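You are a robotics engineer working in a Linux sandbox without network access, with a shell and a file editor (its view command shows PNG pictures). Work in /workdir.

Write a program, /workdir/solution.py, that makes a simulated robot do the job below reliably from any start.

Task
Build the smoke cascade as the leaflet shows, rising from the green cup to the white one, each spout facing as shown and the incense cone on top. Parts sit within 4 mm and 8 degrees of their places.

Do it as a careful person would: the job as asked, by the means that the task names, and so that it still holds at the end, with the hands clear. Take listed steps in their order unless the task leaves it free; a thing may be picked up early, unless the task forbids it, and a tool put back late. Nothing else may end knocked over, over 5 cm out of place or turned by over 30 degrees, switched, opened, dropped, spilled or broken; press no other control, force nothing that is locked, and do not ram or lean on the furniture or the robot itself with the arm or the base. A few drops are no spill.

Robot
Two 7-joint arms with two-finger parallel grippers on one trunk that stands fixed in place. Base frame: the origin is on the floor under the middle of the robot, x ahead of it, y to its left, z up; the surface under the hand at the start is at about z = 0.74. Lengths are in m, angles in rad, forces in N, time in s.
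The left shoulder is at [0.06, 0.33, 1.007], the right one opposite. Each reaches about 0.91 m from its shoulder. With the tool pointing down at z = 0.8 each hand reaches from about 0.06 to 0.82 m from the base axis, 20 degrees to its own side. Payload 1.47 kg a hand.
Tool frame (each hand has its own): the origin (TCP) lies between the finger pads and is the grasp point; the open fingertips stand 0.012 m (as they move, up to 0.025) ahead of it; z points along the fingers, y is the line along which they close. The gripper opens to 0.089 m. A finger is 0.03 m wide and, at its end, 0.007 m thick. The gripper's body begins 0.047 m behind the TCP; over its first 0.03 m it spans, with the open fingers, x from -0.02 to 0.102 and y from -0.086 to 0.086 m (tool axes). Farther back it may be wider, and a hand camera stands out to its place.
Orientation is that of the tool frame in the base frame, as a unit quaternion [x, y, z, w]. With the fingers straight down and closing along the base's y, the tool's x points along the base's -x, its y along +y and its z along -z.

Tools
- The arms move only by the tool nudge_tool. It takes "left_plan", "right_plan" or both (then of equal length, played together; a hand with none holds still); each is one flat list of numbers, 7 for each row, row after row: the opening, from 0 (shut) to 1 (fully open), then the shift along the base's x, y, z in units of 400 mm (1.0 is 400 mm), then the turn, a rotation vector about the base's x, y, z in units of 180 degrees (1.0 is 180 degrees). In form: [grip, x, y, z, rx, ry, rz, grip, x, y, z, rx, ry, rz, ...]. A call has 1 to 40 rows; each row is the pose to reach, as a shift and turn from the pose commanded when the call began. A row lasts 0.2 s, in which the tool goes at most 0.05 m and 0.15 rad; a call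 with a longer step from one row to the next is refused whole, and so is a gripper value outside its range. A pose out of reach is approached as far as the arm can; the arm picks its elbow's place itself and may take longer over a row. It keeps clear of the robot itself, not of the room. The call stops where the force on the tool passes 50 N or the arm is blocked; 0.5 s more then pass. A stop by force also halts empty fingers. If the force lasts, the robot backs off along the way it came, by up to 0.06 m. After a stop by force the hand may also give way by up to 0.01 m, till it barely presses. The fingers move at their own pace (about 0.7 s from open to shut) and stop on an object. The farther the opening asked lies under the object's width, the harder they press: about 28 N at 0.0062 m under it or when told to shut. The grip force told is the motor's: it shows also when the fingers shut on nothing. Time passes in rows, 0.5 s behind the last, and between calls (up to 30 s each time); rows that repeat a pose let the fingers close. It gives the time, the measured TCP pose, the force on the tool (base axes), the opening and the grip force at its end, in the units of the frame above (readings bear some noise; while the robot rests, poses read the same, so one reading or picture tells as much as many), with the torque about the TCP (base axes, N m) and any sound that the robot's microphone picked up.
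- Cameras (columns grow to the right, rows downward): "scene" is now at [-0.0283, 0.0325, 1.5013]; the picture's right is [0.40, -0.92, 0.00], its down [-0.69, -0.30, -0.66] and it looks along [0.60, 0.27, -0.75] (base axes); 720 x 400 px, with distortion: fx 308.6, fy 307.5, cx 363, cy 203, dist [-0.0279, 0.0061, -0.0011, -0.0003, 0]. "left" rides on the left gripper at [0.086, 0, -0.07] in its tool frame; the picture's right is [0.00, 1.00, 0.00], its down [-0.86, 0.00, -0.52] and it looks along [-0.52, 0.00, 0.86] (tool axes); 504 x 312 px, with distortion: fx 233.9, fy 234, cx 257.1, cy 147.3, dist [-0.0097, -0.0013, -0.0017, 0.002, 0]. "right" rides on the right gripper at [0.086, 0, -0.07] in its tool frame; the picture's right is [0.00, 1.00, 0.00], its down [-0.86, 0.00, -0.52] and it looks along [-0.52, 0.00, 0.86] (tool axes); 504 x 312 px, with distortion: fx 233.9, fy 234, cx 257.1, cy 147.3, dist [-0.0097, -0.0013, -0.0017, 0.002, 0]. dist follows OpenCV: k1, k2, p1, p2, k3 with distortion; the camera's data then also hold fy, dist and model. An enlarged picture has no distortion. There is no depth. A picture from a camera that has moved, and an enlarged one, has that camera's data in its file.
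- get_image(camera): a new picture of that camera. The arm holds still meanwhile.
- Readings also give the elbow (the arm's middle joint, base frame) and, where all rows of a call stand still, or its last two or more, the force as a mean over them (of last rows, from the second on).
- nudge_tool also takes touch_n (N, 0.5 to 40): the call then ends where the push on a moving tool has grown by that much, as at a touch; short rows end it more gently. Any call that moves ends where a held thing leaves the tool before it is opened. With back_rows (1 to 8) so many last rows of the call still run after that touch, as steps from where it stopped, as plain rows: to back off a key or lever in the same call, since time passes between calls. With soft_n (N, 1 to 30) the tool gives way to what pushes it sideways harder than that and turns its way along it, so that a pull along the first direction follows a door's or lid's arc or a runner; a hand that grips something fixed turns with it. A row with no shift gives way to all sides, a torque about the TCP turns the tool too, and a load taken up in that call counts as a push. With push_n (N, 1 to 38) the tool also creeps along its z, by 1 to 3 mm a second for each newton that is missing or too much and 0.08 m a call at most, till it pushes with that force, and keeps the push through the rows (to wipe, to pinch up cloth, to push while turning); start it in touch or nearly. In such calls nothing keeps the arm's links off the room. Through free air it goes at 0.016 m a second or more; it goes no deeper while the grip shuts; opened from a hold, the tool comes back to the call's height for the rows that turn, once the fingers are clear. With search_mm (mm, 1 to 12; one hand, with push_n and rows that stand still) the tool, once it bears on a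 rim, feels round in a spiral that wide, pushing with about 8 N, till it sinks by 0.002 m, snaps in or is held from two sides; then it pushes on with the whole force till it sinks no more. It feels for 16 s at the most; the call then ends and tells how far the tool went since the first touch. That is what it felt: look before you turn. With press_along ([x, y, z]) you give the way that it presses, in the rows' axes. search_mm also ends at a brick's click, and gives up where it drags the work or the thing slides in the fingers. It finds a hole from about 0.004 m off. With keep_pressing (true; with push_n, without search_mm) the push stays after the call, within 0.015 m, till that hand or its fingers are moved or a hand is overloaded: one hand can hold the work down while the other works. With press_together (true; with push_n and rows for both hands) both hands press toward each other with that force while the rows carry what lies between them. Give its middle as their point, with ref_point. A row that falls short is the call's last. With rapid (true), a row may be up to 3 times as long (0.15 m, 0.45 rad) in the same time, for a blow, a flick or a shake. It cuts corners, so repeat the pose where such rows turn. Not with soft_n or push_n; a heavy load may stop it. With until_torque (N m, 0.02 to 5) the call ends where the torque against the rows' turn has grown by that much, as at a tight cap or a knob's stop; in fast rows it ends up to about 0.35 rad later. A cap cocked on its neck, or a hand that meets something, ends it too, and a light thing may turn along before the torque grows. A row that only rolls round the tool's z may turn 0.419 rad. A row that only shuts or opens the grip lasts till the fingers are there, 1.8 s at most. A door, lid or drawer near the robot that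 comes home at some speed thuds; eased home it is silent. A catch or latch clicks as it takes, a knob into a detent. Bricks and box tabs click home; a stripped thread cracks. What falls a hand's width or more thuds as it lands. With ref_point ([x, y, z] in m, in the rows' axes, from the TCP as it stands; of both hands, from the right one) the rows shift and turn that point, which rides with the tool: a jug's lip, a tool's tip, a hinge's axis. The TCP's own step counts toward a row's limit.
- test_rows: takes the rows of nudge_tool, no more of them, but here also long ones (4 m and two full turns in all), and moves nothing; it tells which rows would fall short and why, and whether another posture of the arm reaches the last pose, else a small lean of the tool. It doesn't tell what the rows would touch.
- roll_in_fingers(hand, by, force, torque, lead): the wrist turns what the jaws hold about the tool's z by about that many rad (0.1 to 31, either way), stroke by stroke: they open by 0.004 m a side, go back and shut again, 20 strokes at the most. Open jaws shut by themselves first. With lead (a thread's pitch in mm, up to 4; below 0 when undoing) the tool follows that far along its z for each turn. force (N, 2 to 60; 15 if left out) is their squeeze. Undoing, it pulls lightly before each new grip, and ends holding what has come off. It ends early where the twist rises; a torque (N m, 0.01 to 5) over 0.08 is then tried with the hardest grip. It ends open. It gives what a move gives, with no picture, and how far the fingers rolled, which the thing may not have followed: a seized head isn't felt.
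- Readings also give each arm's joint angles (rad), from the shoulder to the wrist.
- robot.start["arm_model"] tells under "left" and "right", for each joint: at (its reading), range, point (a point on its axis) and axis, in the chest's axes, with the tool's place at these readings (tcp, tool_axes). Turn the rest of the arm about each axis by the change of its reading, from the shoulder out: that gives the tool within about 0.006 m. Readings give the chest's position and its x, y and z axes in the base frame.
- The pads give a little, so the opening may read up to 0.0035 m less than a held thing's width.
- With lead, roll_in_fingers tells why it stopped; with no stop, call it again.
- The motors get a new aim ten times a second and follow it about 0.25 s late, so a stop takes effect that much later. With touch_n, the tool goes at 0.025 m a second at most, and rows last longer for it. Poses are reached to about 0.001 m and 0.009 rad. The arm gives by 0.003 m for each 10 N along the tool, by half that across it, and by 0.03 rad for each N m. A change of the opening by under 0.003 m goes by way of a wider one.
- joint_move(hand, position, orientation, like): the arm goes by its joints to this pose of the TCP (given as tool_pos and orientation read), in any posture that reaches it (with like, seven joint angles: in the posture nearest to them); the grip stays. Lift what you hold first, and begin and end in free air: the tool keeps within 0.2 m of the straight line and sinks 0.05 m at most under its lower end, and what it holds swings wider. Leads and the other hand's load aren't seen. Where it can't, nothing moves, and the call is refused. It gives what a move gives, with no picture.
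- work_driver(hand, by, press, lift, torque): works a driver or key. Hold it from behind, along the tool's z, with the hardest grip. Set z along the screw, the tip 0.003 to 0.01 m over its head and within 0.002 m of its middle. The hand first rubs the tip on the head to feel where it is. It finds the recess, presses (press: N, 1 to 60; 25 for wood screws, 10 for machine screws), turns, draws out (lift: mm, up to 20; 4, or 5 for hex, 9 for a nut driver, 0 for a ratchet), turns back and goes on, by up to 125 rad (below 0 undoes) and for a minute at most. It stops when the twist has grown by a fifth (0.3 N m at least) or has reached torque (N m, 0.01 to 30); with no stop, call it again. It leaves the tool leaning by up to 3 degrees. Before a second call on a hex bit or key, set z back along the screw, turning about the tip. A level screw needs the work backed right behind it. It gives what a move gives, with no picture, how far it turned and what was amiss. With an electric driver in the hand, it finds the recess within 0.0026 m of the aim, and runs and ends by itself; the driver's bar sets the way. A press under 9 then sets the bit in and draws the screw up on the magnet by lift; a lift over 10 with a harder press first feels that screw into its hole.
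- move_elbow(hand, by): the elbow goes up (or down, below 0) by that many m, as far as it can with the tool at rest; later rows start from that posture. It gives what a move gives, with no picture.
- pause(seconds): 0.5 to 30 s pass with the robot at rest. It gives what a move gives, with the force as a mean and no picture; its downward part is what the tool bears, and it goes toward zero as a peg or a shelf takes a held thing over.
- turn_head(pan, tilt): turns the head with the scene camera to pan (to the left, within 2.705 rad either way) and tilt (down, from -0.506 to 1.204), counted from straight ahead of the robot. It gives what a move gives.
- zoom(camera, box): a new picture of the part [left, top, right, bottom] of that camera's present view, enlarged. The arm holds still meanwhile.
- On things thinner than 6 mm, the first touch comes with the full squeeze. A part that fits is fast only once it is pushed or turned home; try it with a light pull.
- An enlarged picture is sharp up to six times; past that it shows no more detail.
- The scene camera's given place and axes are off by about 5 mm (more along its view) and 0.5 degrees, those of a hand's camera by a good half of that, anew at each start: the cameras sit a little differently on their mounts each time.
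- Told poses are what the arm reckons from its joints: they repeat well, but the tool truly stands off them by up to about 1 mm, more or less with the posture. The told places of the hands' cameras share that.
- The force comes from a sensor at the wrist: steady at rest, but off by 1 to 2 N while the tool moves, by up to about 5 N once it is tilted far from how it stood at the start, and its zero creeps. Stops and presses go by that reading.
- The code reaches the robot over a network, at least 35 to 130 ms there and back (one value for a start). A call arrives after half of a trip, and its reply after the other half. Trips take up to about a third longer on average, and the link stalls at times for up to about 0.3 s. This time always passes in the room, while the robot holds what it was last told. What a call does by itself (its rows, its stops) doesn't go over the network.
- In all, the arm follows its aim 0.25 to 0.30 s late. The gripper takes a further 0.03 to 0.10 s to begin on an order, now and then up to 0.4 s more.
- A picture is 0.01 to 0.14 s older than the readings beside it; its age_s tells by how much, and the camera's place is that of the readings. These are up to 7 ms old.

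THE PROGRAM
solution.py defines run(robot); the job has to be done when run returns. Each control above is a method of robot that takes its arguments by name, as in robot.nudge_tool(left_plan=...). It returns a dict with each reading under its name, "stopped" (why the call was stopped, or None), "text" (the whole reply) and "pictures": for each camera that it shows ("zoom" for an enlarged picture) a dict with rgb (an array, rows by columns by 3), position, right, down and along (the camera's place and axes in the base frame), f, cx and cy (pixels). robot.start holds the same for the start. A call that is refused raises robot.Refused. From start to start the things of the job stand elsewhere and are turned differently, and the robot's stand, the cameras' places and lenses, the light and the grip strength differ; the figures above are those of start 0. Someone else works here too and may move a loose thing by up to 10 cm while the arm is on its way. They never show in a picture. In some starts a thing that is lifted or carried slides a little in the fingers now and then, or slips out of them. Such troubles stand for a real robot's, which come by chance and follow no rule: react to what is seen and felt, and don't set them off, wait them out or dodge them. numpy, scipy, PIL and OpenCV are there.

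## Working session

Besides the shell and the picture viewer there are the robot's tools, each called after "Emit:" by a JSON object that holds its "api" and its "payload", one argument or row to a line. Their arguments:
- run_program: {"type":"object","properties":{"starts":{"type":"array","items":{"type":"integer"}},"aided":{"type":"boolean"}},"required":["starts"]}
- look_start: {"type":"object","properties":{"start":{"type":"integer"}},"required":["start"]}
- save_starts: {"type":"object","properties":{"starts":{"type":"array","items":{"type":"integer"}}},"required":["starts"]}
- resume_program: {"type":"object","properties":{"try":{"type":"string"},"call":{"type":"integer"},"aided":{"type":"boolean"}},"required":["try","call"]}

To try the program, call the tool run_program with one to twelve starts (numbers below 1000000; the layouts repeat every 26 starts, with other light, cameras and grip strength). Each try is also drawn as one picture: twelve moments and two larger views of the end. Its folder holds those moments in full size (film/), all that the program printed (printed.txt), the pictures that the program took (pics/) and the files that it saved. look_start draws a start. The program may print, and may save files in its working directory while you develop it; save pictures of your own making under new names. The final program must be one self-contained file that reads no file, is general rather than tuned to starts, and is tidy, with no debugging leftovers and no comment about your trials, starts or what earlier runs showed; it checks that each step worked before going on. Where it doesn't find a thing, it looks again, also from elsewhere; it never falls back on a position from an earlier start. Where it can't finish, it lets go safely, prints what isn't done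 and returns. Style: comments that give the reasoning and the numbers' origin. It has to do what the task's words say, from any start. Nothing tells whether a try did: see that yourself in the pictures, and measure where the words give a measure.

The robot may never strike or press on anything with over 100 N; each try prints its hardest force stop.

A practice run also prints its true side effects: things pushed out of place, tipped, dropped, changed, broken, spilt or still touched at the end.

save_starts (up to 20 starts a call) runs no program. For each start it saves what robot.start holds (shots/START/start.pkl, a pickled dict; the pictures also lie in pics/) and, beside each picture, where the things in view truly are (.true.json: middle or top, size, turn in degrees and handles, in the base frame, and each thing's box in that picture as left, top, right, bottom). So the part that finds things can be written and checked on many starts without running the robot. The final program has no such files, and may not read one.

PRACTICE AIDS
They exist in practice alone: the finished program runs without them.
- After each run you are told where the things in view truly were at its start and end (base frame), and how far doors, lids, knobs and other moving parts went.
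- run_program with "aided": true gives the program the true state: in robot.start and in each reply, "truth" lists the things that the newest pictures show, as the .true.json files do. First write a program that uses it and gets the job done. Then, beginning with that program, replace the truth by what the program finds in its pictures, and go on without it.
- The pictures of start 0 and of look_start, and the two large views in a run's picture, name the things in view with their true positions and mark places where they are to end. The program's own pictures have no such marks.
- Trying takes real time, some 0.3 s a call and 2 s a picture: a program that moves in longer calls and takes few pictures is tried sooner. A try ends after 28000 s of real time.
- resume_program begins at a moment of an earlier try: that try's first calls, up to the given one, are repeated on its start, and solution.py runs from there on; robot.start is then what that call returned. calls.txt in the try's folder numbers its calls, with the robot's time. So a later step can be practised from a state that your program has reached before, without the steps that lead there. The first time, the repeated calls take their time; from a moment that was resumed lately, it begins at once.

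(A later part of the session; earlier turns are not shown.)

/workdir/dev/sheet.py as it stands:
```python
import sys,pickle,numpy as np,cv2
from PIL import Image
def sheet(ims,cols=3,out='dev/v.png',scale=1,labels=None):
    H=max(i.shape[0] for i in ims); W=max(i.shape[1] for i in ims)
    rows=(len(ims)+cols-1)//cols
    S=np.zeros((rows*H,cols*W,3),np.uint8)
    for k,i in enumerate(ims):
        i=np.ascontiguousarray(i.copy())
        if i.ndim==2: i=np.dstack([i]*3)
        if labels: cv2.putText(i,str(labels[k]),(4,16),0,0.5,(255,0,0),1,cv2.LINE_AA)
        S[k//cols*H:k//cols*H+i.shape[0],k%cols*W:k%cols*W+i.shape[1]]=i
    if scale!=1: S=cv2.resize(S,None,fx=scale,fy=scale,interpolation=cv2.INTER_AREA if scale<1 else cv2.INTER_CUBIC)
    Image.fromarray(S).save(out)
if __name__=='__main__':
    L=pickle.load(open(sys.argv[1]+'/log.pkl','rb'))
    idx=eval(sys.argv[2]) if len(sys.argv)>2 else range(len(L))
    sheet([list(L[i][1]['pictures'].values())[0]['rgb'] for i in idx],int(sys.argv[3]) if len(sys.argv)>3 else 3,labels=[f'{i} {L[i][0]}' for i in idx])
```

```bash
cd /workdir/dev; cat src/e_bench.py; cat src/z_dev.py 2>/dev/null || cat z_dev.py
```

```text
# ---------------------------------------------------------------- the things on the table

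GOOD = 0.3          # a match above this is the thing itself: true ones reach 0.5, chance 0.2
ROUGH = 0.02        # the doubt after a search: the scene camera's half degree, and its mount


class Thing:
    """period is the turn after which it looks the same (0 if it is round); step (mm) and turns
    are the spacing and the number of yaws of the search for it; for tint see tint()."""

    def __init__(self, name, mesh, period, step, turns, tint, spacing=2.5 * MM):
        self.name, self.mesh, self.period, self.tint = name, mesh, period, np.array(tint)
        self.step, self.yaws = step * MM, np.arange(turns) * period / turns
        self.skin = mesh.cloud(spacing)
        self.corners = grid(*zip(mesh.V.min(0), mesh.V.max(0)))
        self.radius = norm(self.corners - self.corners.mean(0)).max()
        self.height = mesh.V[:, 2].max()
        self.rests = [np.eye(4)]    # the ways it can stand or lie on a table
        self.pose = None            # None while it is not known, or in a hand
        self.last = None            # where it was before that
        self.doubt = 0.0            # how far off the pose may be
        self.on = None              # the thing that carries it

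    def middle(self, T=None):
        return apply(self.pose if T is None else T, self.corners.mean(0))

    def top(self, T=None):
        """The top of its axis while it stands, else its middle."""
        T = self.pose if T is None else T
        return apply(T, (0, 0, self.height)) if T[2, 2] > 0.9 else self.middle(T)

    def spins(self):
        """The turns about its own axis that make no difference."""
        return [upright(0, 0, 0, a) for a in np.arange(0, 6.28, self.period or np.pi / 8)]


class Part(Thing):
    def fits(self, support, seat, entry, push):
        """It belongs at pose seat in the support's frame, which it enters by entry (mm);
        push (N) is the force that tells it is home."""
        self.support, self.seat, self.entry, self.push = support, seat, entry * MM, push

    def held_at(self, width, yaws, heights, offsets):
        """The holds to choose from, as (cost, tool pose in the part's frame), best first.
        The axis at one of the heights (mm) meets the pads 5 mm from the fingertips and one of
        the offsets (mm) from their middle. The tool tilts about the closing line only, since
        the pads would turn the part at any other tilt."""
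        self.width, self.holds = width * MM, []
        for yaw, (rank, z), offset, tilt in itertools.product(
                yaws, enumerate(heights), offsets, (0, 8, -8, 16, -16, 24, -24, 33, -33)):
            T = tool_at((0, 0, z * MM), yaw, tilt * DEG) @ pose((offset * MM, 0, 5 * MM - fingertip(self.width)))
            self.holds.append((abs(tilt) / 10 + abs(offset) / 8 + rank, T))
        self.holds.sort(key=lambda hold: hold[0])

    def goal(self):
        T = self.support.pose @ self.seat
        return upright(*T[:3, 3], yaw_of(T))


def level_grid(reach, step):
    steps = np.arange(-round(reach / step), round(reach / step) + 1) * step
    return grid(steps, steps, [0.0])


def colour(view, points):
    """The median colour at those points, as logarithms of red, green and blue."""
    points = points[view.shows(points)]
    return np.log(np.median(sample(view.rgb, view.project(points)), 0) + 5) if len(points) else np.zeros(3)


def in_sight(eye, points, blockers):
    seen = np.ones(len(points), bool)
    for mesh, T in blockers:
        seen &= ~mesh.hides(apply(inv(T), eye), apply(inv(T), points))
    return seen


def tint(view, thing, T, blockers):
    """Brightness, redness and blueness of a thing at pose T against the table round it,
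    which takes out the light and the camera's cast."""
    points = apply(T, thing.skin[::len(thing.skin) // 80 + 1])
    ring = circle(1, 0) * (thing.radius + 0.02) + [*thing.middle(T)[:2], TABLE]
    r, g, b = (colour(view, points[in_sight(view.eye, points, [(thing.mesh, T), *blockers])])
               - colour(view, ring[in_sight(view.eye, ring, blockers)]))
    return np.array([g, r - g, b - g])


class Bench:
    """What stands where, and how that is read from pictures."""

    def __init__(self):
        self.basin = Thing("basin", basin_mesh(), 2 * np.pi, 6, 24, (-1.1, 0.04, -0.05))
        self.leaflet = Thing("leaflet", leaflet_mesh(), 2 * np.pi, 10, 120, (-0.1, 0.02, -0.02), 6 * MM)
        self.holder = Thing("stem holder", holder_mesh(), np.pi, 6, 45, (-0.5, 0.2, -0.3))
        self.parts = []             # in the leaflet's order
        tints = (-0.57, -0.27, -0.31), (-0.4, 0.19, -0.63), (-0.83, -0.24, 0.32), (-0.2, 0.03, -0.07)
        for (name, length, (x, y), glaze, R, spout), cup_tint in zip(TIERS, tints):
            stem = Part(f"{name} stem", stem_mesh(length), np.pi / 2, 3, 4, (-1.1, 0.3, -0.25))
            stem.fits(self.basin, upright(x * MM, y * MM, STEM_FOOT * MM), SOCKET_TOP - STEM_FOOT, 6)
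            stem.held_at(12, [0], (length - 10, length - 6), (0, 5, -5, 8, -8))
            cup = Part(f"{glaze} cup", cup_mesh(R), 2 * np.pi, 3.5, 8, cup_tint)
            cup.fits(stem, upright(0, 0, (length - CUP_DEPTH) * MM, spout), CUP_DEPTH, 6)
            # The pads lie on the flats between two scallops, as far from the spout as can be.
            cup.held_at(1.9 * R, np.array([1, -1, 7, 9]) * np.pi / 8, (24,), (0,))
            self.parts += [stem, cup]
        self.stems, self.cups = self.parts[0::2], self.parts[1::2]
        collar = Part("collar", collar_mesh(), 0, 2.5, 1, (-0.57, 0.2, -0.7))
        collar.fits(cup, pose((0, 0, COLLAR_SEAT * MM)), CUP_RIM - COLLAR_SEAT, 3)
        collar.held_at(24, [0], (24, 26), (0, 5, -5, 8, -8))
        cone = Part("incense cone", cone_mesh(), 0, 2.5, 1, (-1.0, 0.45, -0.42))
        cone.fits(collar, pose((0, 0, POCKET_FLOOR * MM)), COLLAR_TOP - POCKET_FLOOR, 3)
        cone.held_at(15, [0], (14.5, 16.5), (0, 5, -5, 8, -8))
        self.parts += [collar, cone]
        self.things = [self.basin, self.leaflet, self.holder, *self.parts]

    def known(self, but=()):
        return [t for t in self.things if t.pose is not None and t not in but]

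    def family(self, thing):
        """The thing and all that it carries."""
        return [thing] + [t for other in self.things if other.on is thing for t in self.family(other)]

    def set(self, thing, T, doubt):
        """A new pose for a thing; what it carries goes with it."""
        for other in self.family(thing)[1:]:
            other.pose, other.doubt = T @ inv(thing.pose) @ other.pose, doubt
        thing.pose, thing.doubt = T, doubt

    def cloud(self, but=()):
        """Points on all known things, with the doubt as a fourth column."""
        clouds = [np.column_stack([apply(t.pose, t.skin), np.full(len(t.skin), t.doubt)]) for t in self.known(but)]
        return np.vstack(clouds + [np.zeros((0, 4))])

    def blockers(self, view, thing, T):
        """The meshes, with their poses, that may hide some of a thing at pose T."""
        ray, found, family = thing.middle(T) - view.eye, list(view.hand), self.family(thing)
        for other in self.known([thing]):
            place = T @ inv(thing.pose) @ other.pose if other in family else other.pose
            to = other.middle(place) - view.eye
            if norm(to - ray * np.clip(to @ ray / (ray @ ray), 0, 1)) < thing.radius + other.radius:
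                found.append((other.mesh, place))
        return found

    def settle(self, view, thing, T, reach, turn):
        """The best pose on the same level within reach and turn of T, its match, and the
        share of it that is in sight."""
        if not thing.period and abs(T[2, 2]) > 0.9:
            turn = 0
        finest = max(0.8 * MM, 1 / view.scale(thing.middle(T)))
        while True:
            step = max(reach / 5, finest)
            n = int(np.ceil(turn * thing.radius / step / 2))
            poses = [turned(T, UP * turn * k / max(n, 1), thing.top(T)) for k in range(-n, n + 1)]
            T = best_of(view, thing.mesh, poses, level_grid(reach, step), step, self.blockers(view, thing, T))
            if step == finest:
                break
            reach, turn = 1.5 * step, min(turn, 3 * step / thing.radius)
        # In a socket 0.2 mm wider all round, a part can lean by about a degree.
        lean = 0.7 * DEG if thing.on else 0
        slack = np.array([5 * MM, 5 * MM, 0, lean, lean, min(turn, 3 * DEG)])
        expected = turned(T, swing(T[:3, 2], UP), thing.top(T)) if thing.on else T
        others = self.blockers(view, thing, T)
        T = fit([(view, thing.mesh, others)], T, pose(thing.top(T)), slack, expected)
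        return T, *match(view, thing.mesh, T, others)

    def faced(self, view, thing, T):
        """T, or the look-alike of it that the picture favours; None if the picture can't tell.
        The basin's sockets stand the same after half a turn, but for their colours; a cup is
        the same after an eighth of a turn, but for its spout."""
        others = self.blockers(view, thing, T)
        if thing is self.basin:
            rims = [apply(T, circle(11.5, SOCKET_TOP, 16, *tier[2]) * MM) for tier in TIERS[1:3]]
            r, _, b = np.subtract(*[colour(view, rim[in_sight(view.eye, rim, others)]) for rim in rims])
            if r - b < -0.3:        # the yellow socket's place is bluer than the blue one's
                return self.settle(view, thing, T @ upright(0, 8 * MM, 0, np.pi), 3 * MM, DEG)[0]
            return T if r - b > 0.3 or len(self.family(thing)) > 1 else None
        if thing in self.cups and T[2, 2] > 0.9:
            poses = [T @ upright(0, 0, 0, k * np.pi / 4) for k in range(8)]
            scores = []
            for P in poses:
                points, normals = outline(view, thing.mesh, P, others, 800)
                spout = (apply(inv(P), points)[:, 0] > thing.corners[:, 1].max() + MM) & view.shows(points)
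                scores.append(spout.sum() > 8 and agreement(view, points[spout], normals[spout], np.zeros((1, 3)),
                                                            0.4 * MM * view.scale(T[:3, 3]))[0])
            second, first = np.argsort(scores)[-2:]
            return poses[first] if scores[first] > max(scores[second] + 0.15, 0.3) else None
        return T

    def track(self, view, thing):
        """Brings a thing's pose up to date from a hand's picture; False if it isn't seen there."""
        rough = thing.doubt > 5 * MM
        turn = min(0.6, max(3 * thing.doubt, 4 * MM) / thing.radius)
        T, score, share = self.settle(view, thing, thing.pose, max(1.5 * thing.doubt, 4 * MM), turn)
        if score < GOOD or share < (0.5 if rough else 0.1):
            return False
        if rough:
            T = self.faced(view, thing, T)
        if T is not None:
            self.set(thing, T, max(0.5 * MM, 1.5 / view.scale(thing.middle(T))))
        return T is not None

    def candidates(self, view, thing, centre, reach):
        """Poses on the table within reach of centre where the picture's edges suit the thing."""
        cells = level_grid(reach, thing.step) + [*centre[:2], TABLE]
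        cells = cells[view.shows(cells + UP * 0.015) & (norm((cells - centre)[:, :2]) < reach)]
        # Within a tile the thing is seen from nearly the same side, so one outline will do.
        tiles = np.unique(np.round(cells[:, :2] / (0.4 * (view.eye[2] - TABLE))), axis=0, return_inverse=True)[1]
        poses = [upright(0, 0, 0, yaw) @ rest for rest in thing.rests for yaw in thing.yaws]
        if thing is self.leaflet:   # it faces the robot
            poses = [T for T in poses if T[:2, 0] @ unit(centre[:2]) > 0.6]
        best, which = np.zeros(len(cells)), np.zeros(len(cells), int)
        for tile in (tiles.ravel() == k for k in np.unique(tiles)):
            middle = cells[tile].mean(0)
            scores = search(view, thing.mesh, [shifted(T, middle) for T in poses], cells[tile] - middle,
                            thing.step, count=100)
            best[tile], which[tile] = scores.max(0), scores.argmax(0)
        while len(best) and best.max() > 0.25:
            k = best.argmax()
            yield shifted(poses[which[k]], cells[k])
            best[norm(cells - cells[k]) < 0.5 * thing.radius] = 0

    def find(self, views, thing, centre, reach):
        """Searches the table in these pictures for a thing, by its edges and its colour."""
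        found = []
        for view in views:
            for T in itertools.islice(self.candidates(view, thing, centre, reach), 15):
                others = self.blockers(view, thing, T)
                if (abs(tint(view, thing, T, others) - thing.tint) < (0.7, 0.17, 0.25)).all() \
                        and in_sight(view.eye, thing.middle(T)[None], others)[0]:
                    T, score, share = self.settle(view, thing, T, 1.5 * thing.step, thing.period / len(thing.yaws))
                    found.append((score * min(share / 0.7, 1), T, view))
                    if found[-1][0] > 0.6:
                        break
        score, T, view = max(found, key=lambda f: f[0], default=(0, None, None))
        if score > 0.4:
            faced = self.faced(view, thing, T)
            self.set(thing, T if faced is None else faced, ROUGH)
        return score > 0.4

    def sort_stems(self, view):
        """Tells from a picture of the holder which stem stands in which of its holes."""
        holes = [self.holder.pose @ pose((x * MM, 0, STEM_FOOT * MM)) for x in SLOTS]
        scores = np.zeros((4, 4))
        for (i, stem), (j, hole) in itertools.product(enumerate(self.stems), enumerate(holes)):
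            points, normals = outline(view, stem.mesh, hole, count=400)
            end = points[:, 2] > stem.top(hole)[2] - 6 * MM
            scores[i, j] = agreement(view, points[end], normals[end], level_grid(3 * MM, MM),
                                     0.5 * MM * view.scale(hole[:3, 3])).max()
        order = max(itertools.permutations(range(4)), key=lambda order: scores[range(4), order].sum())
        for stem, j in zip(self.stems, order):
            stem.pose, stem.doubt, stem.on = holes[j], self.holder.doubt, self.holder
        return scores[range(4), order].min() > GOOD


# ================================================================ development only
import pickle,time,traceback
np.set_printoptions(precision=1,suppress=True,linewidth=220)
_D={'txt':[],'calls':[],'vis':[],'truth':[],'t':0,'b':None}
def _log(*a): _D['txt'].append(f"{_D['t']:6.1f} #{len(_D['calls'])} "+' '.join(str(x) for x in a))
def _six(T): return np.r_[T[:3,3]*1000,turn_between(np.eye(4),T)/DEG]
_print=print
def print(*a): _log('PRINT',*a); _print(f"[{_D['t']:.0f}s]",*a)
class _Rec:
    def __init__(s,robot): s.robot=robot; s.start=robot.start; s.Refused=robot.Refused
    def __getattr__(s,n):
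        def f(**kw):
            r=getattr(s.robot,n)(**kw); _D['calls'].append((n,kw,{k:v for k,v in r.items() if k!='pictures'})); _D['t']=r.get('time',_D['t'])
            if 'truth' in r: _D['truth']=r['truth']
            for l in r['text'].split('\n'):
                if any(w in l for w in('sound','heard','thud','click','crack')): _log('TEXT',l)
            if r.get('stopped') and 'as much as was asked' not in r['stopped']: _log('STOP',r['stopped'])
            return r
        return f
def _true(t,T):
    for x in _D['truth']:
        if x['name'].replace(' spouted','').replace('black ','').replace('brass cone ','')==t.name and norm(np.array(x['centre'])-t.middle(T))<0.15:
            if t.name=='leaflet': return ''
            return f"err {(t.middle(T)-x['centre'])*1000} {wrap(yaw_of(T)-x['yaw']*DEG,t.period or 1e-9)/DEG:.1f} truetilt {x['tilt']}"
    return ''
def _snap(kind,view,name,extra=None):
    B=_D['b'].bench; a=_D['b'].arm
    _D['vis'].append(dict(kind=kind,name=name,png=cv2.imencode('.png',view.rgb.astype(np.uint8))[1],T=view.T,f=view.f,c=view.centre,t=_D['t'],
        state={t.name:(t.pose,t.doubt,t.on and t.on.name) for t in B.things},hand=view.hand and dict(width=a.width(),aim=view.hand[0][1],load=a.load and a.load.name,grip=a.grip),truth=_D['truth'],extra=extra))
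    return _D['vis'][-1]
def _wrap(cls,name):
    def deco(g):
        f=getattr(cls,name); setattr(cls,name,lambda *a,**k:g(f,*a,**k))
    return deco
@_wrap(Bench,'settle')
def _(f,*a): _D['settle']=f(*a); return _D['settle']
@_wrap(Bench,'track')
def _(f,s,view,t):
    d=_snap('track',view,t.name); P=t.pose; r=f(s,view,t); T,sc,sh=_D['settle']; d['out']=t.pose if r else T
    _log(f"v{len(_D['vis'])-1} track {t.name} {r} m{sc:.2f} sh{sh:.2f} d{(t.top(d['out'])-t.top(P))[:2]*1000} {turn_between(P,d['out'])/DEG}",_true(t,d['out'])); return r
@_wrap(Bench,'find')
def _(f,s,views,t,c,reach):
    ds=[_snap('find',v,t.name,(c,reach)) for v in views] if views[0].hand or t.name in('basin','leaflet','stem holder') else []
    t0=time.time(); r=f(s,views,t,c,reach)
    for d in ds: d['out']=t.pose
    _log(f"v{len(_D['vis'])-1} find {t.name} {r} {time.time()-t0:.1f}s",_true(t,t.pose) if r else ''); return r
@_wrap(Builder,'check_grip')
def _(f,s,arm,view):
    d=_snap('grip',view,arm.load.name); G=arm.grip; d['out']=arm.aim@G; f(s,arm,view); d['out']=arm.aim@arm.grip; p=arm.load
    _log(f"v{len(_D['vis'])-1} grip {p.name} w{arm.width()*1000:.1f} m{match(view,p.mesh,d['out'],view.hand[:1])[0]:.2f} foot(tool){(arm.grip-G)[:3,3]*1000} {turn_between(G,arm.grip)/DEG}",_true(p,d['out']))
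@_wrap(Builder,'plan')
def _(f,s,p):
    t0=time.time(); r=f(s,p); T=r[1]@r[2]
    _log(f"PLAN {p.name} {r[0].side} tilt{lean_of(r[2]@DOWN)/DEG:.0f} post{np.array(r[0].posture(T))*[1000,1]} stop {None if r[3] is None else r[3][:2,3]*1000} {time.time()-t0:.1f}s"); return r
@_wrap(Arm,'lower')
def _(f,s,depth,force):
    r=f(s,depth,force); _log(f"lower {depth*1000:.1f} left {r*1000:.1f} F{s.reading('wrist_force')} {'touch' if s.reply['stopped'] else ''} J{np.array(s.reading('joint angles'))} roll {s.posture(s.aim)[1]:.1f}"); return r
@_wrap(Arm,'move')
def _(f,s,T,*a):
    try: f(s,T,*a)
    except Trouble: _log('MOVEFAIL',_six(T),_six(s.aim),s.reading('joint angles'),s.posture(T)); raise
    if norm(np.array(s.reading('wrist_force')))>4: _log('FORCE',s.reading('wrist_force'))
@_wrap(Arm,'calibrate')
def _(f,s): r=f(s); _log('calib',s.side,r,_six(inv(MOUNT)@s.mount)); return r
@_wrap(Builder,'__init__')
def _(f,s,robot): _D['b']=s; f(s,robot)
_run=run
def run(robot):
    t0=time.time()
    try: _run(_Rec(robot))
    except Exception: _log(traceback.format_exc()); _print(traceback.format_exc()[-600:])
    finally:
        _log('real',round(time.time()-t0)); open('dev.txt','w').write('\n'.join(_D['txt'])+'\n'); pickle.dump({k:_D[k] for k in('calls','vis')},open('log.pkl','wb'))
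```

```bash
cd /workdir/dev; cat src/f_job.py
```

```text
# ---------------------------------------------------------------- the job

CLEAR = 0.015       # the gap kept on the way
HOVER = 0.045       # the height over a grasp from which the part is looked at
PLAY = 0.005        # each finger's distance from a part on the way down to it
LET_GO = 0.003      # and on leaving it
SQUEEZE = 0.005     # asked under a part's width: about 20 N, and empty fingers read plainly less


def blocked(eye, point, cloud):
    """Whether the cloud comes within 4 mm of the line of sight, short of its last 10 mm."""
    way, to = unit(eye - point), cloud[:, :3] - point
    along = to @ way
    return bool(((along > 0.01) & ((to * to).sum(1) - along ** 2 < 0.004 ** 2)).any())


def ball(centre, radius):
    return centre + np.vstack([np.eye(3), -np.eye(3)]) * radius


class Builder:
    def __init__(self, robot):
        self.robot, self.bench = robot, Bench()
        self.arms = [Arm(robot, side) for side in ("left", "right")]
        self.arm = None             # the arm at work; the other one rests
        self.gaze = robot.start["head pan, tilt"][0]
        self.spots = []             # places that are known to be on the table

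    # ------------------------------------------------------------ getting about

    def route(self, arm, B):
        """Two points by way of which the arm and its load get to pose B, clear of all."""
        cloud = self.bench.cloud()

        def free(P, Q, gap_, height):
            return all(arm.posture(T)[0] > 0.005 and (arm.room(T, cloud) > (gap_, height)).all()
                       for T in arm.line(P, Q, 0.012, 0.12)[::-1])

        def exits(E):
            """Open places next to an end. Nothing overhangs, so straight up is always free."""
            inward = unit((arm.shoulder - E[:3, 3]) * [1, 1, 0])
            sides = [0 * UP, 0.06 * inward, 0.14 * inward, 0.07 * np.cross(UP, inward), -0.07 * np.cross(UP, inward)]
            gap_, height = np.minimum(arm.room(E, cloud) - MM, (CLEAR, 0.04))
            for up, side in itertools.product((0, 0.025, 0.05, 0.08, 0.12, 0.17, 0.23), sides):
                T = shifted(E, UP * up + side)
                if (arm.posture(T)[0] > 0.005 and (arm.room(T, cloud) > (CLEAR, 0.04)).all()
                        and (not side.any() or free(E, T, gap_, height))):
                    yield T, up + 1.5 * norm(side)

        if norm((B - arm.aim)[:3, 3]) < 0.03 and free(arm.aim, B, 3 * MM, 3 * MM):
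            return []
        pairs = itertools.product(exits(arm.aim), exits(B))
        for (P, _), (Q, _) in sorted(pairs, key=lambda pair: pair[0][1] + pair[1][1]):
            if free(P, Q, CLEAR, 0.04):
                return [P, Q]
        raise Trouble(f"no free way for the {arm.side} arm")

    def travel(self, arm, T):
        if self.arm not in (None, arm):
            self.park()
        self.arm = arm
        for stop in self.route(arm, T) + [T]:
            if norm((stop - arm.aim)[:3, 3]) > 0.5 * MM or norm(turn_between(stop, arm.aim)) > 0.3 * DEG:
                arm.move(stop)

    def park(self):
        if self.arm:
            self.travel(self.arm, self.arm.rest)
            self.arm = None

    # ------------------------------------------------------------ looking

    def scene_views(self, centre, patches):
        """Pictures from the head of patches of table (ahead, left, half depth, half width)."""
        self.park()
        bearing = np.arctan2(centre[1], centre[0])
        # The head is 0.76 m above the table.
        self.robot.turn_head(pan=float(bearing), tilt=float(np.arctan2(0.76, norm(centre[:2]))))
        T = camera_pose(self.robot.get_image(camera="scene")["pictures"]["scene"])
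        for x, y, dx, dy in patches:
            points = apply(upright(*centre[:2], TABLE, bearing), grid((x - dx, x + dx), (y - dy, y + dy), (0, 0.04)))
            box = box_round(self.robot.start["pictures"]["scene"], T, points)
            picture = self.robot.zoom(camera="scene", box=[float(b) for b in box])["pictures"]["zoom"]
            yield View(picture, camera_pose(picture))

    def hand_views(self, point, radius, ignore=()):
        """Pictures of what lies within radius of a point, each from another side."""
        options, taken = [], []
        holding = self.arm and self.arm.load
        for arm, turn, tilt, far in itertools.product(
                [self.arm] if holding else self.arms, np.arange(16) * np.pi / 8, (0, 0.3, -0.3), (0, 0.08, 0.16)):
            T = tool_at((0, 0, 0), turn, tilt)
            # The point is put above the picture's middle, since the fingers show below it.
            T = shifted(T, point - apply(T @ MOUNT, np.array([0, -0.15, 1]) * (0.17 + radius + far)))
            if arm.reaches(T) and arm.posture(T)[0] > 0.025:
                effort = norm((T - arm.aim)[:3, 3]) + 0.1 * abs(arm.posture(T)[1] - arm.posture(arm.aim)[1])
                options.append((effort + 0.3 * (arm is not self.arm) + 0.5 * abs(tilt) + 4 * far, arm, T))
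        for _, arm, T in sorted(options, key=lambda option: option[0]):
            eye = apply(T, MOUNT[:3, 3])
            if (all(unit(eye - point) @ other < 0.85 for other in taken)
                    and (arm.room(T, self.bench.cloud()) > (CLEAR + 0.005, 0.06)).all()
                    and not blocked(eye, point, self.bench.cloud(ignore))):
                taken.append(unit(eye - point))
                self.travel(arm, T)
                yield arm.look(ball(point, radius))

    def inspect(self, thing):
        """A close look at a thing, from a second side if need be; its neighbours profit too."""
        bench = self.bench
        # Of the leaflet, only the foot comes near the hands, and it needs a corner to be placed.
        point = apply(thing.pose, (0.03, 0, 0.05)) if thing is bench.leaflet else thing.middle()
        radius = min(thing.radius + 0.025 + thing.doubt, 0.23)
        for view in itertools.islice(self.hand_views(point, radius, bench.family(thing)), 2):
            if bench.track(view, thing):
                for other in bench.known([thing]):
                    if other.doubt > 5 * MM and not other.on and view.shows(apply(other.pose, other.corners)).all():
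                        bench.track(view, other)
                return view
        return None

    def search_for(self, thing):
        """Looks round the place where a thing last was, then over the whole table."""
        bench = self.bench
        last = thing.last if thing.pose is None else thing.middle()
        last = np.r_[(bench.basin.middle() if last is None else last)[:2], TABLE]
        if len(bench.family(thing)) == 1:
            thing.pose, thing.last, thing.on = None, last, None
        # Things are moved by 0.1 m at most; the first look covers that.
        near = 0.12 + thing.radius / 2
        for view in itertools.islice(self.hand_views(last, near, bench.family(thing)), 2):
            if bench.find([view], thing, last, 0.16) and self.inspect(thing):
                return
        if not (self.arm and self.arm.load):
            centre = bench.basin.middle()
            if bench.find(list(self.scene_views(centre, TILES)), thing, centre, 0.6) and self.inspect(thing):
                return
        around = apply(upright(*bench.basin.middle()[:2], TABLE, np.arctan2(*bench.basin.middle()[1::-1])),
                       grid((-0.14, 0.08), (-0.4, -0.2, 0, 0.2, 0.4), [0]))
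        for spot in sorted(around, key=lambda spot: norm(spot - last)):
            for view in itertools.islice(self.hand_views(spot, 0.14), 1):
                if bench.find([view], thing, spot, 0.2) and self.inspect(thing):
                    return
        raise Trouble(f"the {thing.name} is not to be seen")

    def relocate(self, thing):
        """For a thing that isn't where it was thought to be. Its carrier may have been moved."""
        base = thing
        while base.on:
            base = base.on
        if base is not thing:
            self.relocate(base)
        if thing.pose is None or not self.inspect(thing):
            self.search_for(thing)

    def survey(self):
        bench = self.bench
        for arm in self.arms:
            calibrated = arm.calibrate()
            arm.move(shifted(arm.aim, UP * max(0, arm.rest[2, 3] - arm.aim[2, 3])))
            arm.move(arm.rest)
            if not (calibrated or arm.calibrate()):
                print(f"The {arm.side} camera's mount could not be measured; its given place is used.")
        for pan in self.gaze + np.array([0, 0.6, -0.6]):
            centre = np.array([0.6 * np.cos(pan), 0.6 * np.sin(pan), TABLE])
            wide, = self.scene_views(centre, [(0.1, 0, 0.35, 0.45)])
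            if bench.find([wide], bench.basin, centre, 0.4):
                break
        else:
            raise Trouble("the basin is not to be seen")
        centre = bench.basin.middle()
        wide, *tiles = self.scene_views(centre, [(0.15, 0, 0.35, 0.4)] + TILES)
        bench.find([wide], bench.leaflet, centre, 0.5)
        if bench.find(tiles, bench.holder, centre, 0.55):
            bench.sort_stems(max(tiles, key=lambda view: view.shows(apply(bench.holder.pose, bench.holder.corners) + UP * 0.05).sum()))
        for part in bench.parts:
            if part not in bench.stems:
                bench.find(tiles, part, centre, 0.6)
        self.spots = [t.middle() for t in bench.known([bench.leaflet])]
        for thing in (bench.basin, bench.leaflet, bench.holder):
            if thing.pose is None or thing.doubt > 5 * MM:
                self.relocate(thing)

    # ------------------------------------------------------------ choosing a hold

    def rate(self, arm, part, T, cloud, play, rise, watched):
        """The cost of having the tool at T round the part; infinite where that can't be."""
        reach, roll = arm.posture(T)
        if not (arm.reaches(T) and arm.reaches(shifted(T, UP * rise))):
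            return np.inf
        room, height = gap(T, hull(part.width, part.width + 2 * play), cloud)
        if min(room, height - MM) < 0:
            return np.inf
        hidden = blocked(apply(T, MOUNT[:3, 3]) + UP * rise, watched, cloud)
        return (3 * max(0, 1 - reach / 0.05) + 6 * max(0, abs(roll) - 2.1) ** 2
                + 5 * max(0, 1 - room / (3 * MM)) + 4 * hidden)

    def best_spin(self, arm, part, place, hold, cloud, at_goal):
        """Of the part's equivalent poses at a place, the best for this hold: (cost, pose)."""
        play, rise = (LET_GO, part.entry + 0.02) if at_goal else (PLAY, HOVER)
        watched = apply(place, UP * (part.entry + 2 * MM)) if at_goal else part.top(place)
        rated = [(self.rate(arm, part, place @ spin @ hold, cloud, play, rise, watched)
                  + 0.1 * abs(arm.posture(place @ spin @ hold)[1] - arm.posture(arm.aim)[1]), place @ spin)
                 for spin in part.spins()]
        return min(rated, key=lambda r: r[0])

    def plan_move(self, part, source, target, to_goal):
        """The best (cost, arm, pose at the source, hold) that takes a part from source to target."""
        cloud, best = self.bench.cloud([part]), (np.inf, None, None, None)
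        clouds = [cloud[norm((cloud[:, :3] - T[:3, 3])[:, :2]) < 0.25] for T in (source, target)]
        for (cost, hold), arm in itertools.product(part.holds, self.arms):
            cost += 0.5 * (arm is not self.arm)
            if cost < best[0]:
                there, start = self.best_spin(arm, part, source, hold, clouds[0], False)
                if cost + there < best[0]:
                    cost += there + self.best_spin(arm, part, target, hold, clouds[1], to_goal)[0]
                    best = min(best, (cost, arm, start, hold), key=lambda plan: plan[0])
        return best

    def free_spots(self, part):
        """Open places on the table. It is convex, so all between two known spots is on it."""
        cloud = self.bench.cloud([part])[::5, :2]
        spots = {tuple(np.round((a + (b - a) * t)[:2] / 0.04) * 0.04)
                 for a in self.spots for b in self.spots for t in (0, 0.25, 0.5)}
        spots = [s for s in map(np.array, spots) if norm(cloud - s).min() > part.radius + 0.025]
        return sorted(spots, key=lambda s: max(norm(s - arm.shoulder[:2]) for arm in self.arms))

    def plan(self, part):
        """(arm, pose at the source, hold, stopover); the stopover is None where one hold
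        serves all the way, else a pose on the table from which the next one does."""
        cost, *direct = self.plan_move(part, part.pose, part.goal(), True)
        best = (cost, *direct, None)
        if cost > 8:
            for spot, yaw in itertools.product(self.free_spots(part)[:4], part.yaws):
                stopover = upright(*spot, TABLE, yaw)
                second = 4 + self.plan_move(part, stopover, part.goal(), True)[0]
                if second < best[0]:
                    first, *way = self.plan_move(part, part.pose, stopover, False)
                    best = min(best, (first + second, *way, stopover), key=lambda plan: plan[0])
        if best[0] == np.inf:
            raise Trouble(f"no hold on the {part.name} is free and in reach")
        return best[1:]

    # ------------------------------------------------------------ handling

    def pick(self, part):
        """Takes a part up; returns the stopover where it has to be put down again, if any."""
        bench = self.bench
        if part.pose is None or part.doubt > 5 * MM:
            self.relocate(part)
        for _ in range(4):
            arm, start, hold, stopover = self.plan(part)
            if abs(arm.opening - part.width - 2 * PLAY) > MM:
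                arm.open_to(part.width + 2 * PLAY)
            self.travel(arm, shifted(start @ hold, UP * HOVER))
            part.pose = start
            if not bench.track(arm.look(ball(part.top() - UP * 0.012, 0.045)), part):
                self.relocate(part)
            elif norm(part.top() - part.top(start)) < 6 * MM:
                break
        else:
            raise Trouble(f"the {part.name} is not where it was a moment before")
        lean = swing(part.pose[:3, 2], start[:3, 2])
        grasp = turned(part.pose, lean, part.top()) @ hold
        arm.move(shifted(grasp, UP * 0.025))
        if arm.lower(0.025, 4) > 1.5 * MM:
            raise Trouble(f"the hand met something on its way down to the {part.name}")
        arm.open_to(part.width - SQUEEZE)
        if abs(arm.width() - part.width) > 2.5 * MM:
            width = arm.width()
            arm.open_to(part.width + 2 * PLAY)
            raise Trouble(f"the fingers shut to {width / MM:.1f} mm on the {part.name}")
        rise = 0.016 + 0.012 if part.on else 0.02
        arm.load, arm.grip = part, inv(hold)
        part.last, part.pose, part.on = part.middle(), None, None
        arm.move(shifted(arm.aim, UP * rise), 0.008)
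        return stopover

    def check_grip(self, arm, view):
        """Measures how the part lies between the pads. They leave it free to slide in their
        own plane and to turn about the closing line."""
        part, fingers = arm.load, view.hand[:1]
        if arm.width() < part.width - 3 * MM:
            raise Trouble(f"the {part.name} has left the fingers")
        T = expected = arm.aim @ arm.grip
        frame = arm.aim @ pose((0, 0, fingertip(part.width) - 5 * MM))
        for reach, turn, step in ((0.012, 0.2, 1.5 * MM), (0.003, 0.04, 0.6 * MM)):
            steps = np.arange(-reach, reach + step / 2, step)
            poses = [turned(T, frame[:3, 1] * a, frame[:3, 3]) for a in np.linspace(-turn, turn, 2 * int(turn * part.height / step / 2 + 1) + 1)]
            T = best_of(view, part.mesh, poses, grid(steps, [0], steps) @ frame[:3, :3].T, step, fingers)
        slack = np.array([2 * MM, 0.3 * MM, 2 * MM, 0.3 * DEG, 2 * DEG, (part.period > 0) * 1 * DEG])
        fits = [fit([(view, part.mesh, fingers)], start, frame, slack, start) for start in (expected, T)]
        scores = [match(view, part.mesh, T, fingers)[0] for T in fits]
        T = fits[int(scores[1] > scores[0] + 0.04)]
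        if max(scores) < GOOD:
            raise Trouble(f"the {part.name} is not to be seen between the fingers")
        arm.grip = inv(arm.aim) @ T
        view.hand[1] = (part.mesh, T)

    def approach(self, arm, place, at_goal):
        """Brings the load over a place, a little aside where it would hide what it is to
        enter; returns the turn about the part's axis that was chosen."""
        part, cloud = arm.load, self.bench.cloud()
        cost, T = self.best_spin(arm, part, place, inv(arm.grip), cloud, at_goal)
        if cost == np.inf:
            raise Trouble(f"the {part.name} can't be put in place as it is held")
        tool, entry = T @ inv(arm.grip), part.entry * at_goal
        mouth = apply(place, circle(5, entry / MM, 4) * MM)
        back = unit(tool[:3, 0] * [-1, -1, 0])
        options = []
        for up, aside in itertools.product((0.012, 0.02, 0.03, 0.045, 0.06), (0, 0.012, 0.025, 0.04)):
            over = shifted(tool, UP * (entry + up) + back * aside)
            if arm.reaches(over) and arm.room(over, cloud)[0] > (4 * MM if aside else -1):
                seen = in_sight(apply(over, MOUNT[:3, 3]), mouth, [(part.mesh, over @ arm.grip)])
                options.append((up + aside + 0.03 * (~seen).sum() * at_goal, over))
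        self.travel(arm, min(options, key=lambda option: option[0])[1])
        return inv(place) @ T

    def insert(self, arm):
        """Fits the load to its support and lets go. It is home when it meets resistance at the
        right height; after any other end the hand backs off and looks again."""
        part, bench = arm.load, self.bench
        misses = 0
        for _ in range(9):
            spin = self.approach(arm, part.goal(), True)
            mouth = apply(part.goal(), UP * part.entry)
            before = arm.aim @ arm.grip
            view = arm.look(np.vstack([ball(mouth, 0.032), apply(before, part.corners * 1.2)]))
            self.check_grip(arm, view)
            if not bench.track(view, part.support):
                self.relocate(part.support)
                continue
            if norm(apply(part.goal(), UP * part.entry) - mouth) > 5 * MM or norm(turn_between(before, arm.aim @ arm.grip)) > 0.06:
                continue
            # A picture is least sure along its line of sight, so further tries feel along that.
            sideways = unit(arm.aim[:3, 0] * [1, 1, 0]) * (0, 0, 1.3, -1.3, 2.4, -2.4)[misses] * MM
            home = shifted(part.goal() @ spin @ inv(arm.grip), sideways)
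            arm.move(shifted(home, UP * (part.entry + 0.008)), 0.015)
            arm.move(shifted(home, UP * (part.entry + 0.004)), 0.015)
            beyond = 0.005
            left = arm.lower(part.entry + 0.004 + beyond, part.push)
            if 1.5 * MM < left - beyond < part.entry - 2.5 * MM:        # in, but it drags
                left = arm.lower(left, 2 * part.push)
            if abs(left - beyond) < 2.5 * MM and arm.width() > part.width - 3 * MM:
                self.release(arm, part.goal(), part.support)
                return
            arm.move(shifted(arm.aim, UP * (part.entry + 0.012 + beyond - left)), 0.008)
            misses += 1
            if misses > 5:
                break
        raise Trouble(f"the {part.name} does not go home")

    def set_down(self, arm, place):
        """Stands the load on the table."""
        part = arm.load
        spin = self.approach(arm, place, False)
        self.check_grip(arm, arm.look(apply(arm.aim @ arm.grip, part.corners * 1.3)))
        arm.move(shifted(place @ spin @ inv(arm.grip), UP * 0.008))
        arm.lower(0.014, 3)
        self.release(arm, place, None)

    def release(self, arm, T, support):
        part, arm.load = arm.load, None
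        part.pose, part.on, part.doubt = T, support, MM
        arm.open_to(part.width + 2 * LET_GO)
        arm.move(shifted(arm.aim, UP * HOVER), 0.012)

    def in_place(self, part, view):
        """Whether the picture shows the part where it belongs, with some of the 4 mm and
        8 degrees that are allowed to spare."""
        if not self.bench.track(view, part):
            return False
        off = inv(part.goal()) @ part.pose
        return norm(off[:3, 3]) < 3 * MM and (not part.period or abs(wrap(yaw_of(off), part.period)) < 6 * DEG)

    def fit_part(self, part):
        for _ in range(3):
            if not (self.arm and self.arm.load):
                stopover = self.pick(part)
                if stopover is not None:
                    self.set_down(self.arm, stopover)
                    continue
            self.insert(self.arm)
            if self.in_place(part, self.arm.look(ball(part.top() - UP * 0.012, 0.045))):
                return
            raise Trouble(f"the {part.name} is not seen in its place")

    def recover(self):
        """After a step that failed: notes a lost load and gets the hand up and out."""
        arm = self.arm
        if arm is None:
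            return
        if arm.load and arm.width() < arm.load.width - 3 * MM:
            arm.load.last, arm.load = arm.load.middle(arm.aim @ arm.grip), None
        if arm.room(arm.aim, self.bench.cloud()).min() < CLEAR and arm.posture(shifted(arm.aim, UP * 0.03))[0] > 0:
            arm.move(shifted(arm.aim, UP * 0.03), 0.012)

    def build(self):
        self.survey()
        for part in self.bench.parts:
            for attempt in range(4):
                try:
                    self.fit_part(part)
                    break
                except Trouble as trouble:
                    print(f"Trying again: {trouble}.")
                    self.recover()
            else:
                raise Trouble(f"the {part.name} could not be fitted")
        self.park()


TILES = [(x, y, 0.16, 0.28) for x in (-0.13, 0.15) for y in (-0.25, 0.25)]


def run(robot):
    builder = Builder(robot)
    try:
        builder.build()
    except Trouble as trouble:
        print(f"Not finished: {trouble}.")
```

```bash
cd /workdir; ls runs runs/013_start26 runs/013_start26/film; cut -c1-230 runs/013_start26/dev.txt | tail -50; cat dev/show.py dev/lib.py
```

```text
runs:
002_start1
004_start1
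005_start1
006_start1
007_start1
008_start1
009_start1
010_start1
011_start1
012_start26
012_start28
012_start29
012_start32
012_start33
012_start35
012_start39
012_start42
012_start45
012_start47
012_start49
012_start50
013_start26

runs/013_start26:
calls.txt
dev.txt
film
film.png
log.pkl
pics
printed.txt
solution.py

runs/013_start26/film:
00_0s.png
01_20s.png
02_30s.png
03_54s.png
04_73s.png
05_94s.png
06_119s.png
07_142s.png
08_162s.png
09_192s.png
10_226s.png
11_247s.png
  99.7 #62 v17 grip green cup w55.6 m0.72 foot(tool)[-0.3 -0.1 -0.2] [ 0.  -0.1  0.6] err [-1.1 -0.6  0. ] -0.3 truetilt 0
  99.7 #62 v18 track shortest stem True m0.51 sh0.65 d[-0.7 -2.5] [ 1.6 -0.2  8.1] err [ 0.1 -0.1  0. ] 8.3 truetilt 0
 104.1 #65 lower 21.0 left 14.7 F[0.0, -0.5, 0.8] touch J[ 0.1  0.9  0.8  1.4 -0.7  1.2  0.5] roll 0.2
 106.4 #68 v19 grip green cup w55.6 m0.69 foot(tool)[-2.3 -0.2  1.7] [ 0.1 -2.6 -0.2] err [-2.1 -1.1 -1. ] 0.7 truetilt 1
 106.4 #68 v20 track shortest stem True m0.48 sh0.64 d[-0.9  0.2] [-0.1  0.1  1.6] err [-0.8 -0.   0. ] 9.9 truetilt 0
 110.7 #71 lower 21.0 left 13.0 F[-0.1, -0.5, 0.8] touch J[ 0.1  0.9  0.8  1.4 -0.7  1.1  0.5] roll 0.1
 112.5 #72 lower 13.0 left 11.8 F[-0.1, 0.2, -0.3] touch J[ 0.1  0.9  0.8  1.4 -0.7  1.1  0.5] roll 0.1
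 115.1 #75 v21 grip green cup w55.3 m0.70 foot(tool)[-2.2  0.2 -0.1] [-0.2 -2.8 -0.6] err [-3.1 -1.2 -3.1] 0.5 truetilt 2
 115.1 #75 v22 track shortest stem True m0.49 sh0.66 d[-0.3 -0. ] [-0.2  0.1 -1.5] err [-1.1 -0.1  0. ] 8.4 truetilt 0
 119.3 #78 lower 21.0 left 13.1 F[0.2, 0.1, 0.4] touch J[ 0.1  0.8  0.8  1.5 -0.7  1.   0.6] roll 0.2
 121.0 #79 lower 13.1 left 6.4 F[1.9, 0.5, 7.5]  J[ 0.1  0.8  0.8  1.5 -0.7  1.   0.6] roll 0.2
 124.3 #81 MOVEFAIL [ 565.    68.5  873.4 -172.6  -44.2   -8.7] [ 562.5   67.2  867.1 -173.   -44.1   -8.2] [0.075, 0.787, 0.836, 1.478, -0.668, 1.072, 0.543] (np.float64(0.09629523264513473), np.float64(0.17017790385737244))
 124.3 #81 PRINT Trying again: the right arm: it fell short.
 124.3 #81 PLAN green cup right tilt0 post[82.8  0.2] stop None 0.0s
 126.6 #84 v23 track green cup False m-0.04 sh1.00 d[1.8 4.7] [-0.1 -0.   2.9] err [-66.8  -0.2  30.2] -157.7 truetilt 164
 128.4 #86 v24 track basin True m0.83 sh0.84 d[-2.5 -2.1] [-0.   0.  -0.1] err [-2.3 -0.6  1. ] -0.1 truetilt 0
 130.3 #88 v25 track green cup False m0.03 sh1.00 d[4.5 3.8] [-0.   0.1 -1.9] err [-66.7  -2.8  30.2] -162.6 truetilt 164
 134.5 #90 v26 track green cup False m0.16 sh1.00 d[0.8 4.3] [-0.3  0.2  4.1] err [-70.4  -2.8  30.2] -156.6 truetilt 164
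 141.9 #97 v26 find green cup True 1.2s err [-17.9  -0.6 -15.9] -171.3 truetilt 164
 148.1 #99 v27 track green cup False m0.37 sh1.00 d[12.  -1.6] [ 0.  0. 27.] err [ -5.5  -4.7 -15.9] -144.3 truetilt 164
 152.4 #101 v28 track green cup False m0.59 sh0.96 d[ 9.3 -0.1] [-0.  -0.  33.1] err [ -7.9  -3.7 -15.9] -138.1 truetilt 164
 154.6 #103 v29 find green cup False 0.4s 
 161.8 #105 v30 find green cup True 0.5s err [ -8.4   2.5 -15.8] 140.8 truetilt 164
 163.9 #107 v31 track green cup False m0.47 sh0.89 d[ 1.7 -2.6] [ 0.  -0.  -4.4] err [ -6.4   0.2 -15.8] 136.4 truetilt 164
 168.3 #109 v32 track green cup False m0.39 sh0.89 d[ 4.6 -1.5] [ 0.   0.  -1.4] err [ -3.7   1.  -15.8] 139.4 truetilt 164
 171.0 #111 v33 find green cup False 0.1s 
 173.4 #113 v34 find green cup False 0.3s 
 177.1 #115 v35 find green cup False 0.2s 
 183.5 #118 v36 find green cup False 0.1s 
 185.6 #120 v37 find green cup False 0.1s 
 191.9 #123 v38 find green cup False 0.2s 
 194.4 #125 v39 find green cup False 0.1s 
 194.4 #125 PRINT Trying again: the green cup is not to be seen.
 198.2 #127 v40 track green cup False m0.42 sh0.87 d[ 5.1 -1.8] [ 0.   0.  -3.5] err [ -3.1   0.9 -15.9] 137.3 truetilt 164
 202.6 #129 v41 track green cup False m0.49 sh0.82 d[1.5 1.6] [-0.  -0.  -1.1] err [ -6.9   4.1 -15.8] 139.7 truetilt 164
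 204.3 #131 v42 find green cup True 0.4s err [ -8.1  -4.1 -15.9] -135.0 truetilt 164
 206.3 #133 v43 track green cup False m0.47 sh0.96 d[0.  0.4] [-0.  -0.  -0.1] err [ -8.   -3.7 -15.9] -135.1 truetilt 164
 210.7 #135 v44 track green cup False m0.40 sh1.00 d[ 3.7 -1.2] [ 0.   0.  -9.6] err [ -4.8  -4.4 -15.9] -144.7 truetilt 164
 212.2 #137 v45 find green cup True 0.6s err [ -0.4   3.8 -15.9] 90.2 truetilt 164
 214.1 #139 v46 track green cup False m0.38 sh1.00 d[ 0.6 -2.2] [0.  0.  9.1] err [ -0.6   1.7 -15.9] 99.2 truetilt 164
 218.5 #141 v47 track green cup False m0.50 sh1.00 d[-1.8 -2.8] [-0.  -0.   3.2] err [ -2.5   1.  -15.9] 93.4 truetilt 164
 225.8 #148 v47 find green cup True 1.7s err [-17.8  -0.7 -15.8] -172.9 truetilt 164
 232.5 #150 v48 track green cup False m0.39 sh1.00 d[ 7. -3.] [ 0.  -0.  -9.3] err [-10.7  -2.8 -15.8] 177.8 truetilt 164
 236.9 #152 v49 track green cup False m0.58 sh0.96 d[9.2 0.4] [-0.  -0.  34.7] err [ -8.   -3.5 -15.9] -138.2 truetilt 164
 244.8 #154 v50 find green cup True 0.5s err [ -7.5   2.2 -15.8] 141.7 truetilt 164
 246.9 #156 v51 track green cup True m0.45 sh0.92 d[0.4 1.1] [ 0.  -0.   0.6] err [ -7.1   3.2 -15.8] 142.4 truetilt 164
 246.9 #156 PRINT Trying again: no hold on the green cup is free and in reach.
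 246.9 #156 PRINT Trying again: no hold on the green cup is free and in reach.
 246.9 #156 PRINT Not finished: the green cup could not be fitted.
 246.9 #156 real 203
# python3 show.py RUN i j k ... : overlays of logged vision calls
from lib import *
def restore(d,B=None):
    B=B or Bench(); N={t.name:t for t in B.things}
    for n,(P,doubt,on) in d['state'].items(): N[n].pose,N[n].doubt,N[n].on=P,doubt,on and N[on]
    v=View(dict(rgb=cv2.imdecode(d['png'],1),f=d['f'],cx=d['c'][0],cy=d['c'][1]),d['T']); h=d['hand']
    if h:
        v.hand=[(finger_mesh(h['width'],True),h['aim'])]
        if h['load']: v.hand.append((N[h['load']].mesh,h['aim']@h['grip']))
    return B,N,v
def overlay(d,B=None,k=1):
    B,N,v=restore(d,B); t=N[d['name']]; T=d.get('out')
    if T is None: return draw(v,[],k)
    return draw(v,[(t.mesh,T)],k,occ=v.hand[:1] if d['kind']=='grip' else B.blockers(v,t,T) if t.pose is not None else v.hand,count=250)
if __name__=='__main__':
    V=load(sys.argv[1])['vis']; idx=[j for a in sys.argv[2:] for j in (range(*map(int,a.split(':'))) if ':' in a else [int(a)])]; B=Bench()
    k=1.5 if len(idx)<=4 else 1
    ims=[overlay(V[i],B,k) for i in idx]; ims=[cv2.resize(i,(int(504*k),int(504*k*i.shape[0]/i.shape[1])),interpolation=cv2.INTER_AREA) if i.shape[1]>504*k+2 else i for i in ims]
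    sheet(ims,2 if len(idx)<=4 else 3,'/workdir/dev/v.png',labels=[f"{i} {V[i]['kind']} {V[i]['name']}" for i in idx])
import sys,pickle,glob,time,json
sys.path.insert(0,'/workdir/dev')
from sheet import sheet
for _f in sorted(glob.glob('/workdir/dev/src/[a-y]_*.py')): exec(compile(open(_f).read(),_f,'exec'))
np.set_printoptions(precision=2,suppress=True,linewidth=200)
def load(run): return pickle.load(open(glob.glob(f'/workdir/runs/{run}*/log.pkl')[0],'rb'))
def pic(r): return list(r['pictures'].values())[0]
def draw(v,items,k=1,gamma=0.7,occ=(),count=400):
    im=cv2.resize((255*(v.rgb/255.)**gamma).astype(np.uint8),None,fx=k,fy=k,interpolation=cv2.INTER_CUBIC)
    for i,(m,T) in enumerate(items):
        for p in v.project(outline(v,m,T,[o for j,o in enumerate(items) if j!=i]+list(occ),count)[0]):
            if np.abs(p).max()<5000: cv2.circle(im,tuple(np.round(((p+0.5)*k-0.5)*16).astype(int)),10,(255,0,0),-1,cv2.LINE_AA,4)
    return im
def toolT(s,h):
    T=pose(s[h+'_tool_pos']); T[:3,:3]=Rotation.from_quat(s[h+'_orientation']).as_matrix(); return T
def six(T): return np.r_[T[:3,3]*1000,turn_between(np.eye(4),T)/DEG]
```

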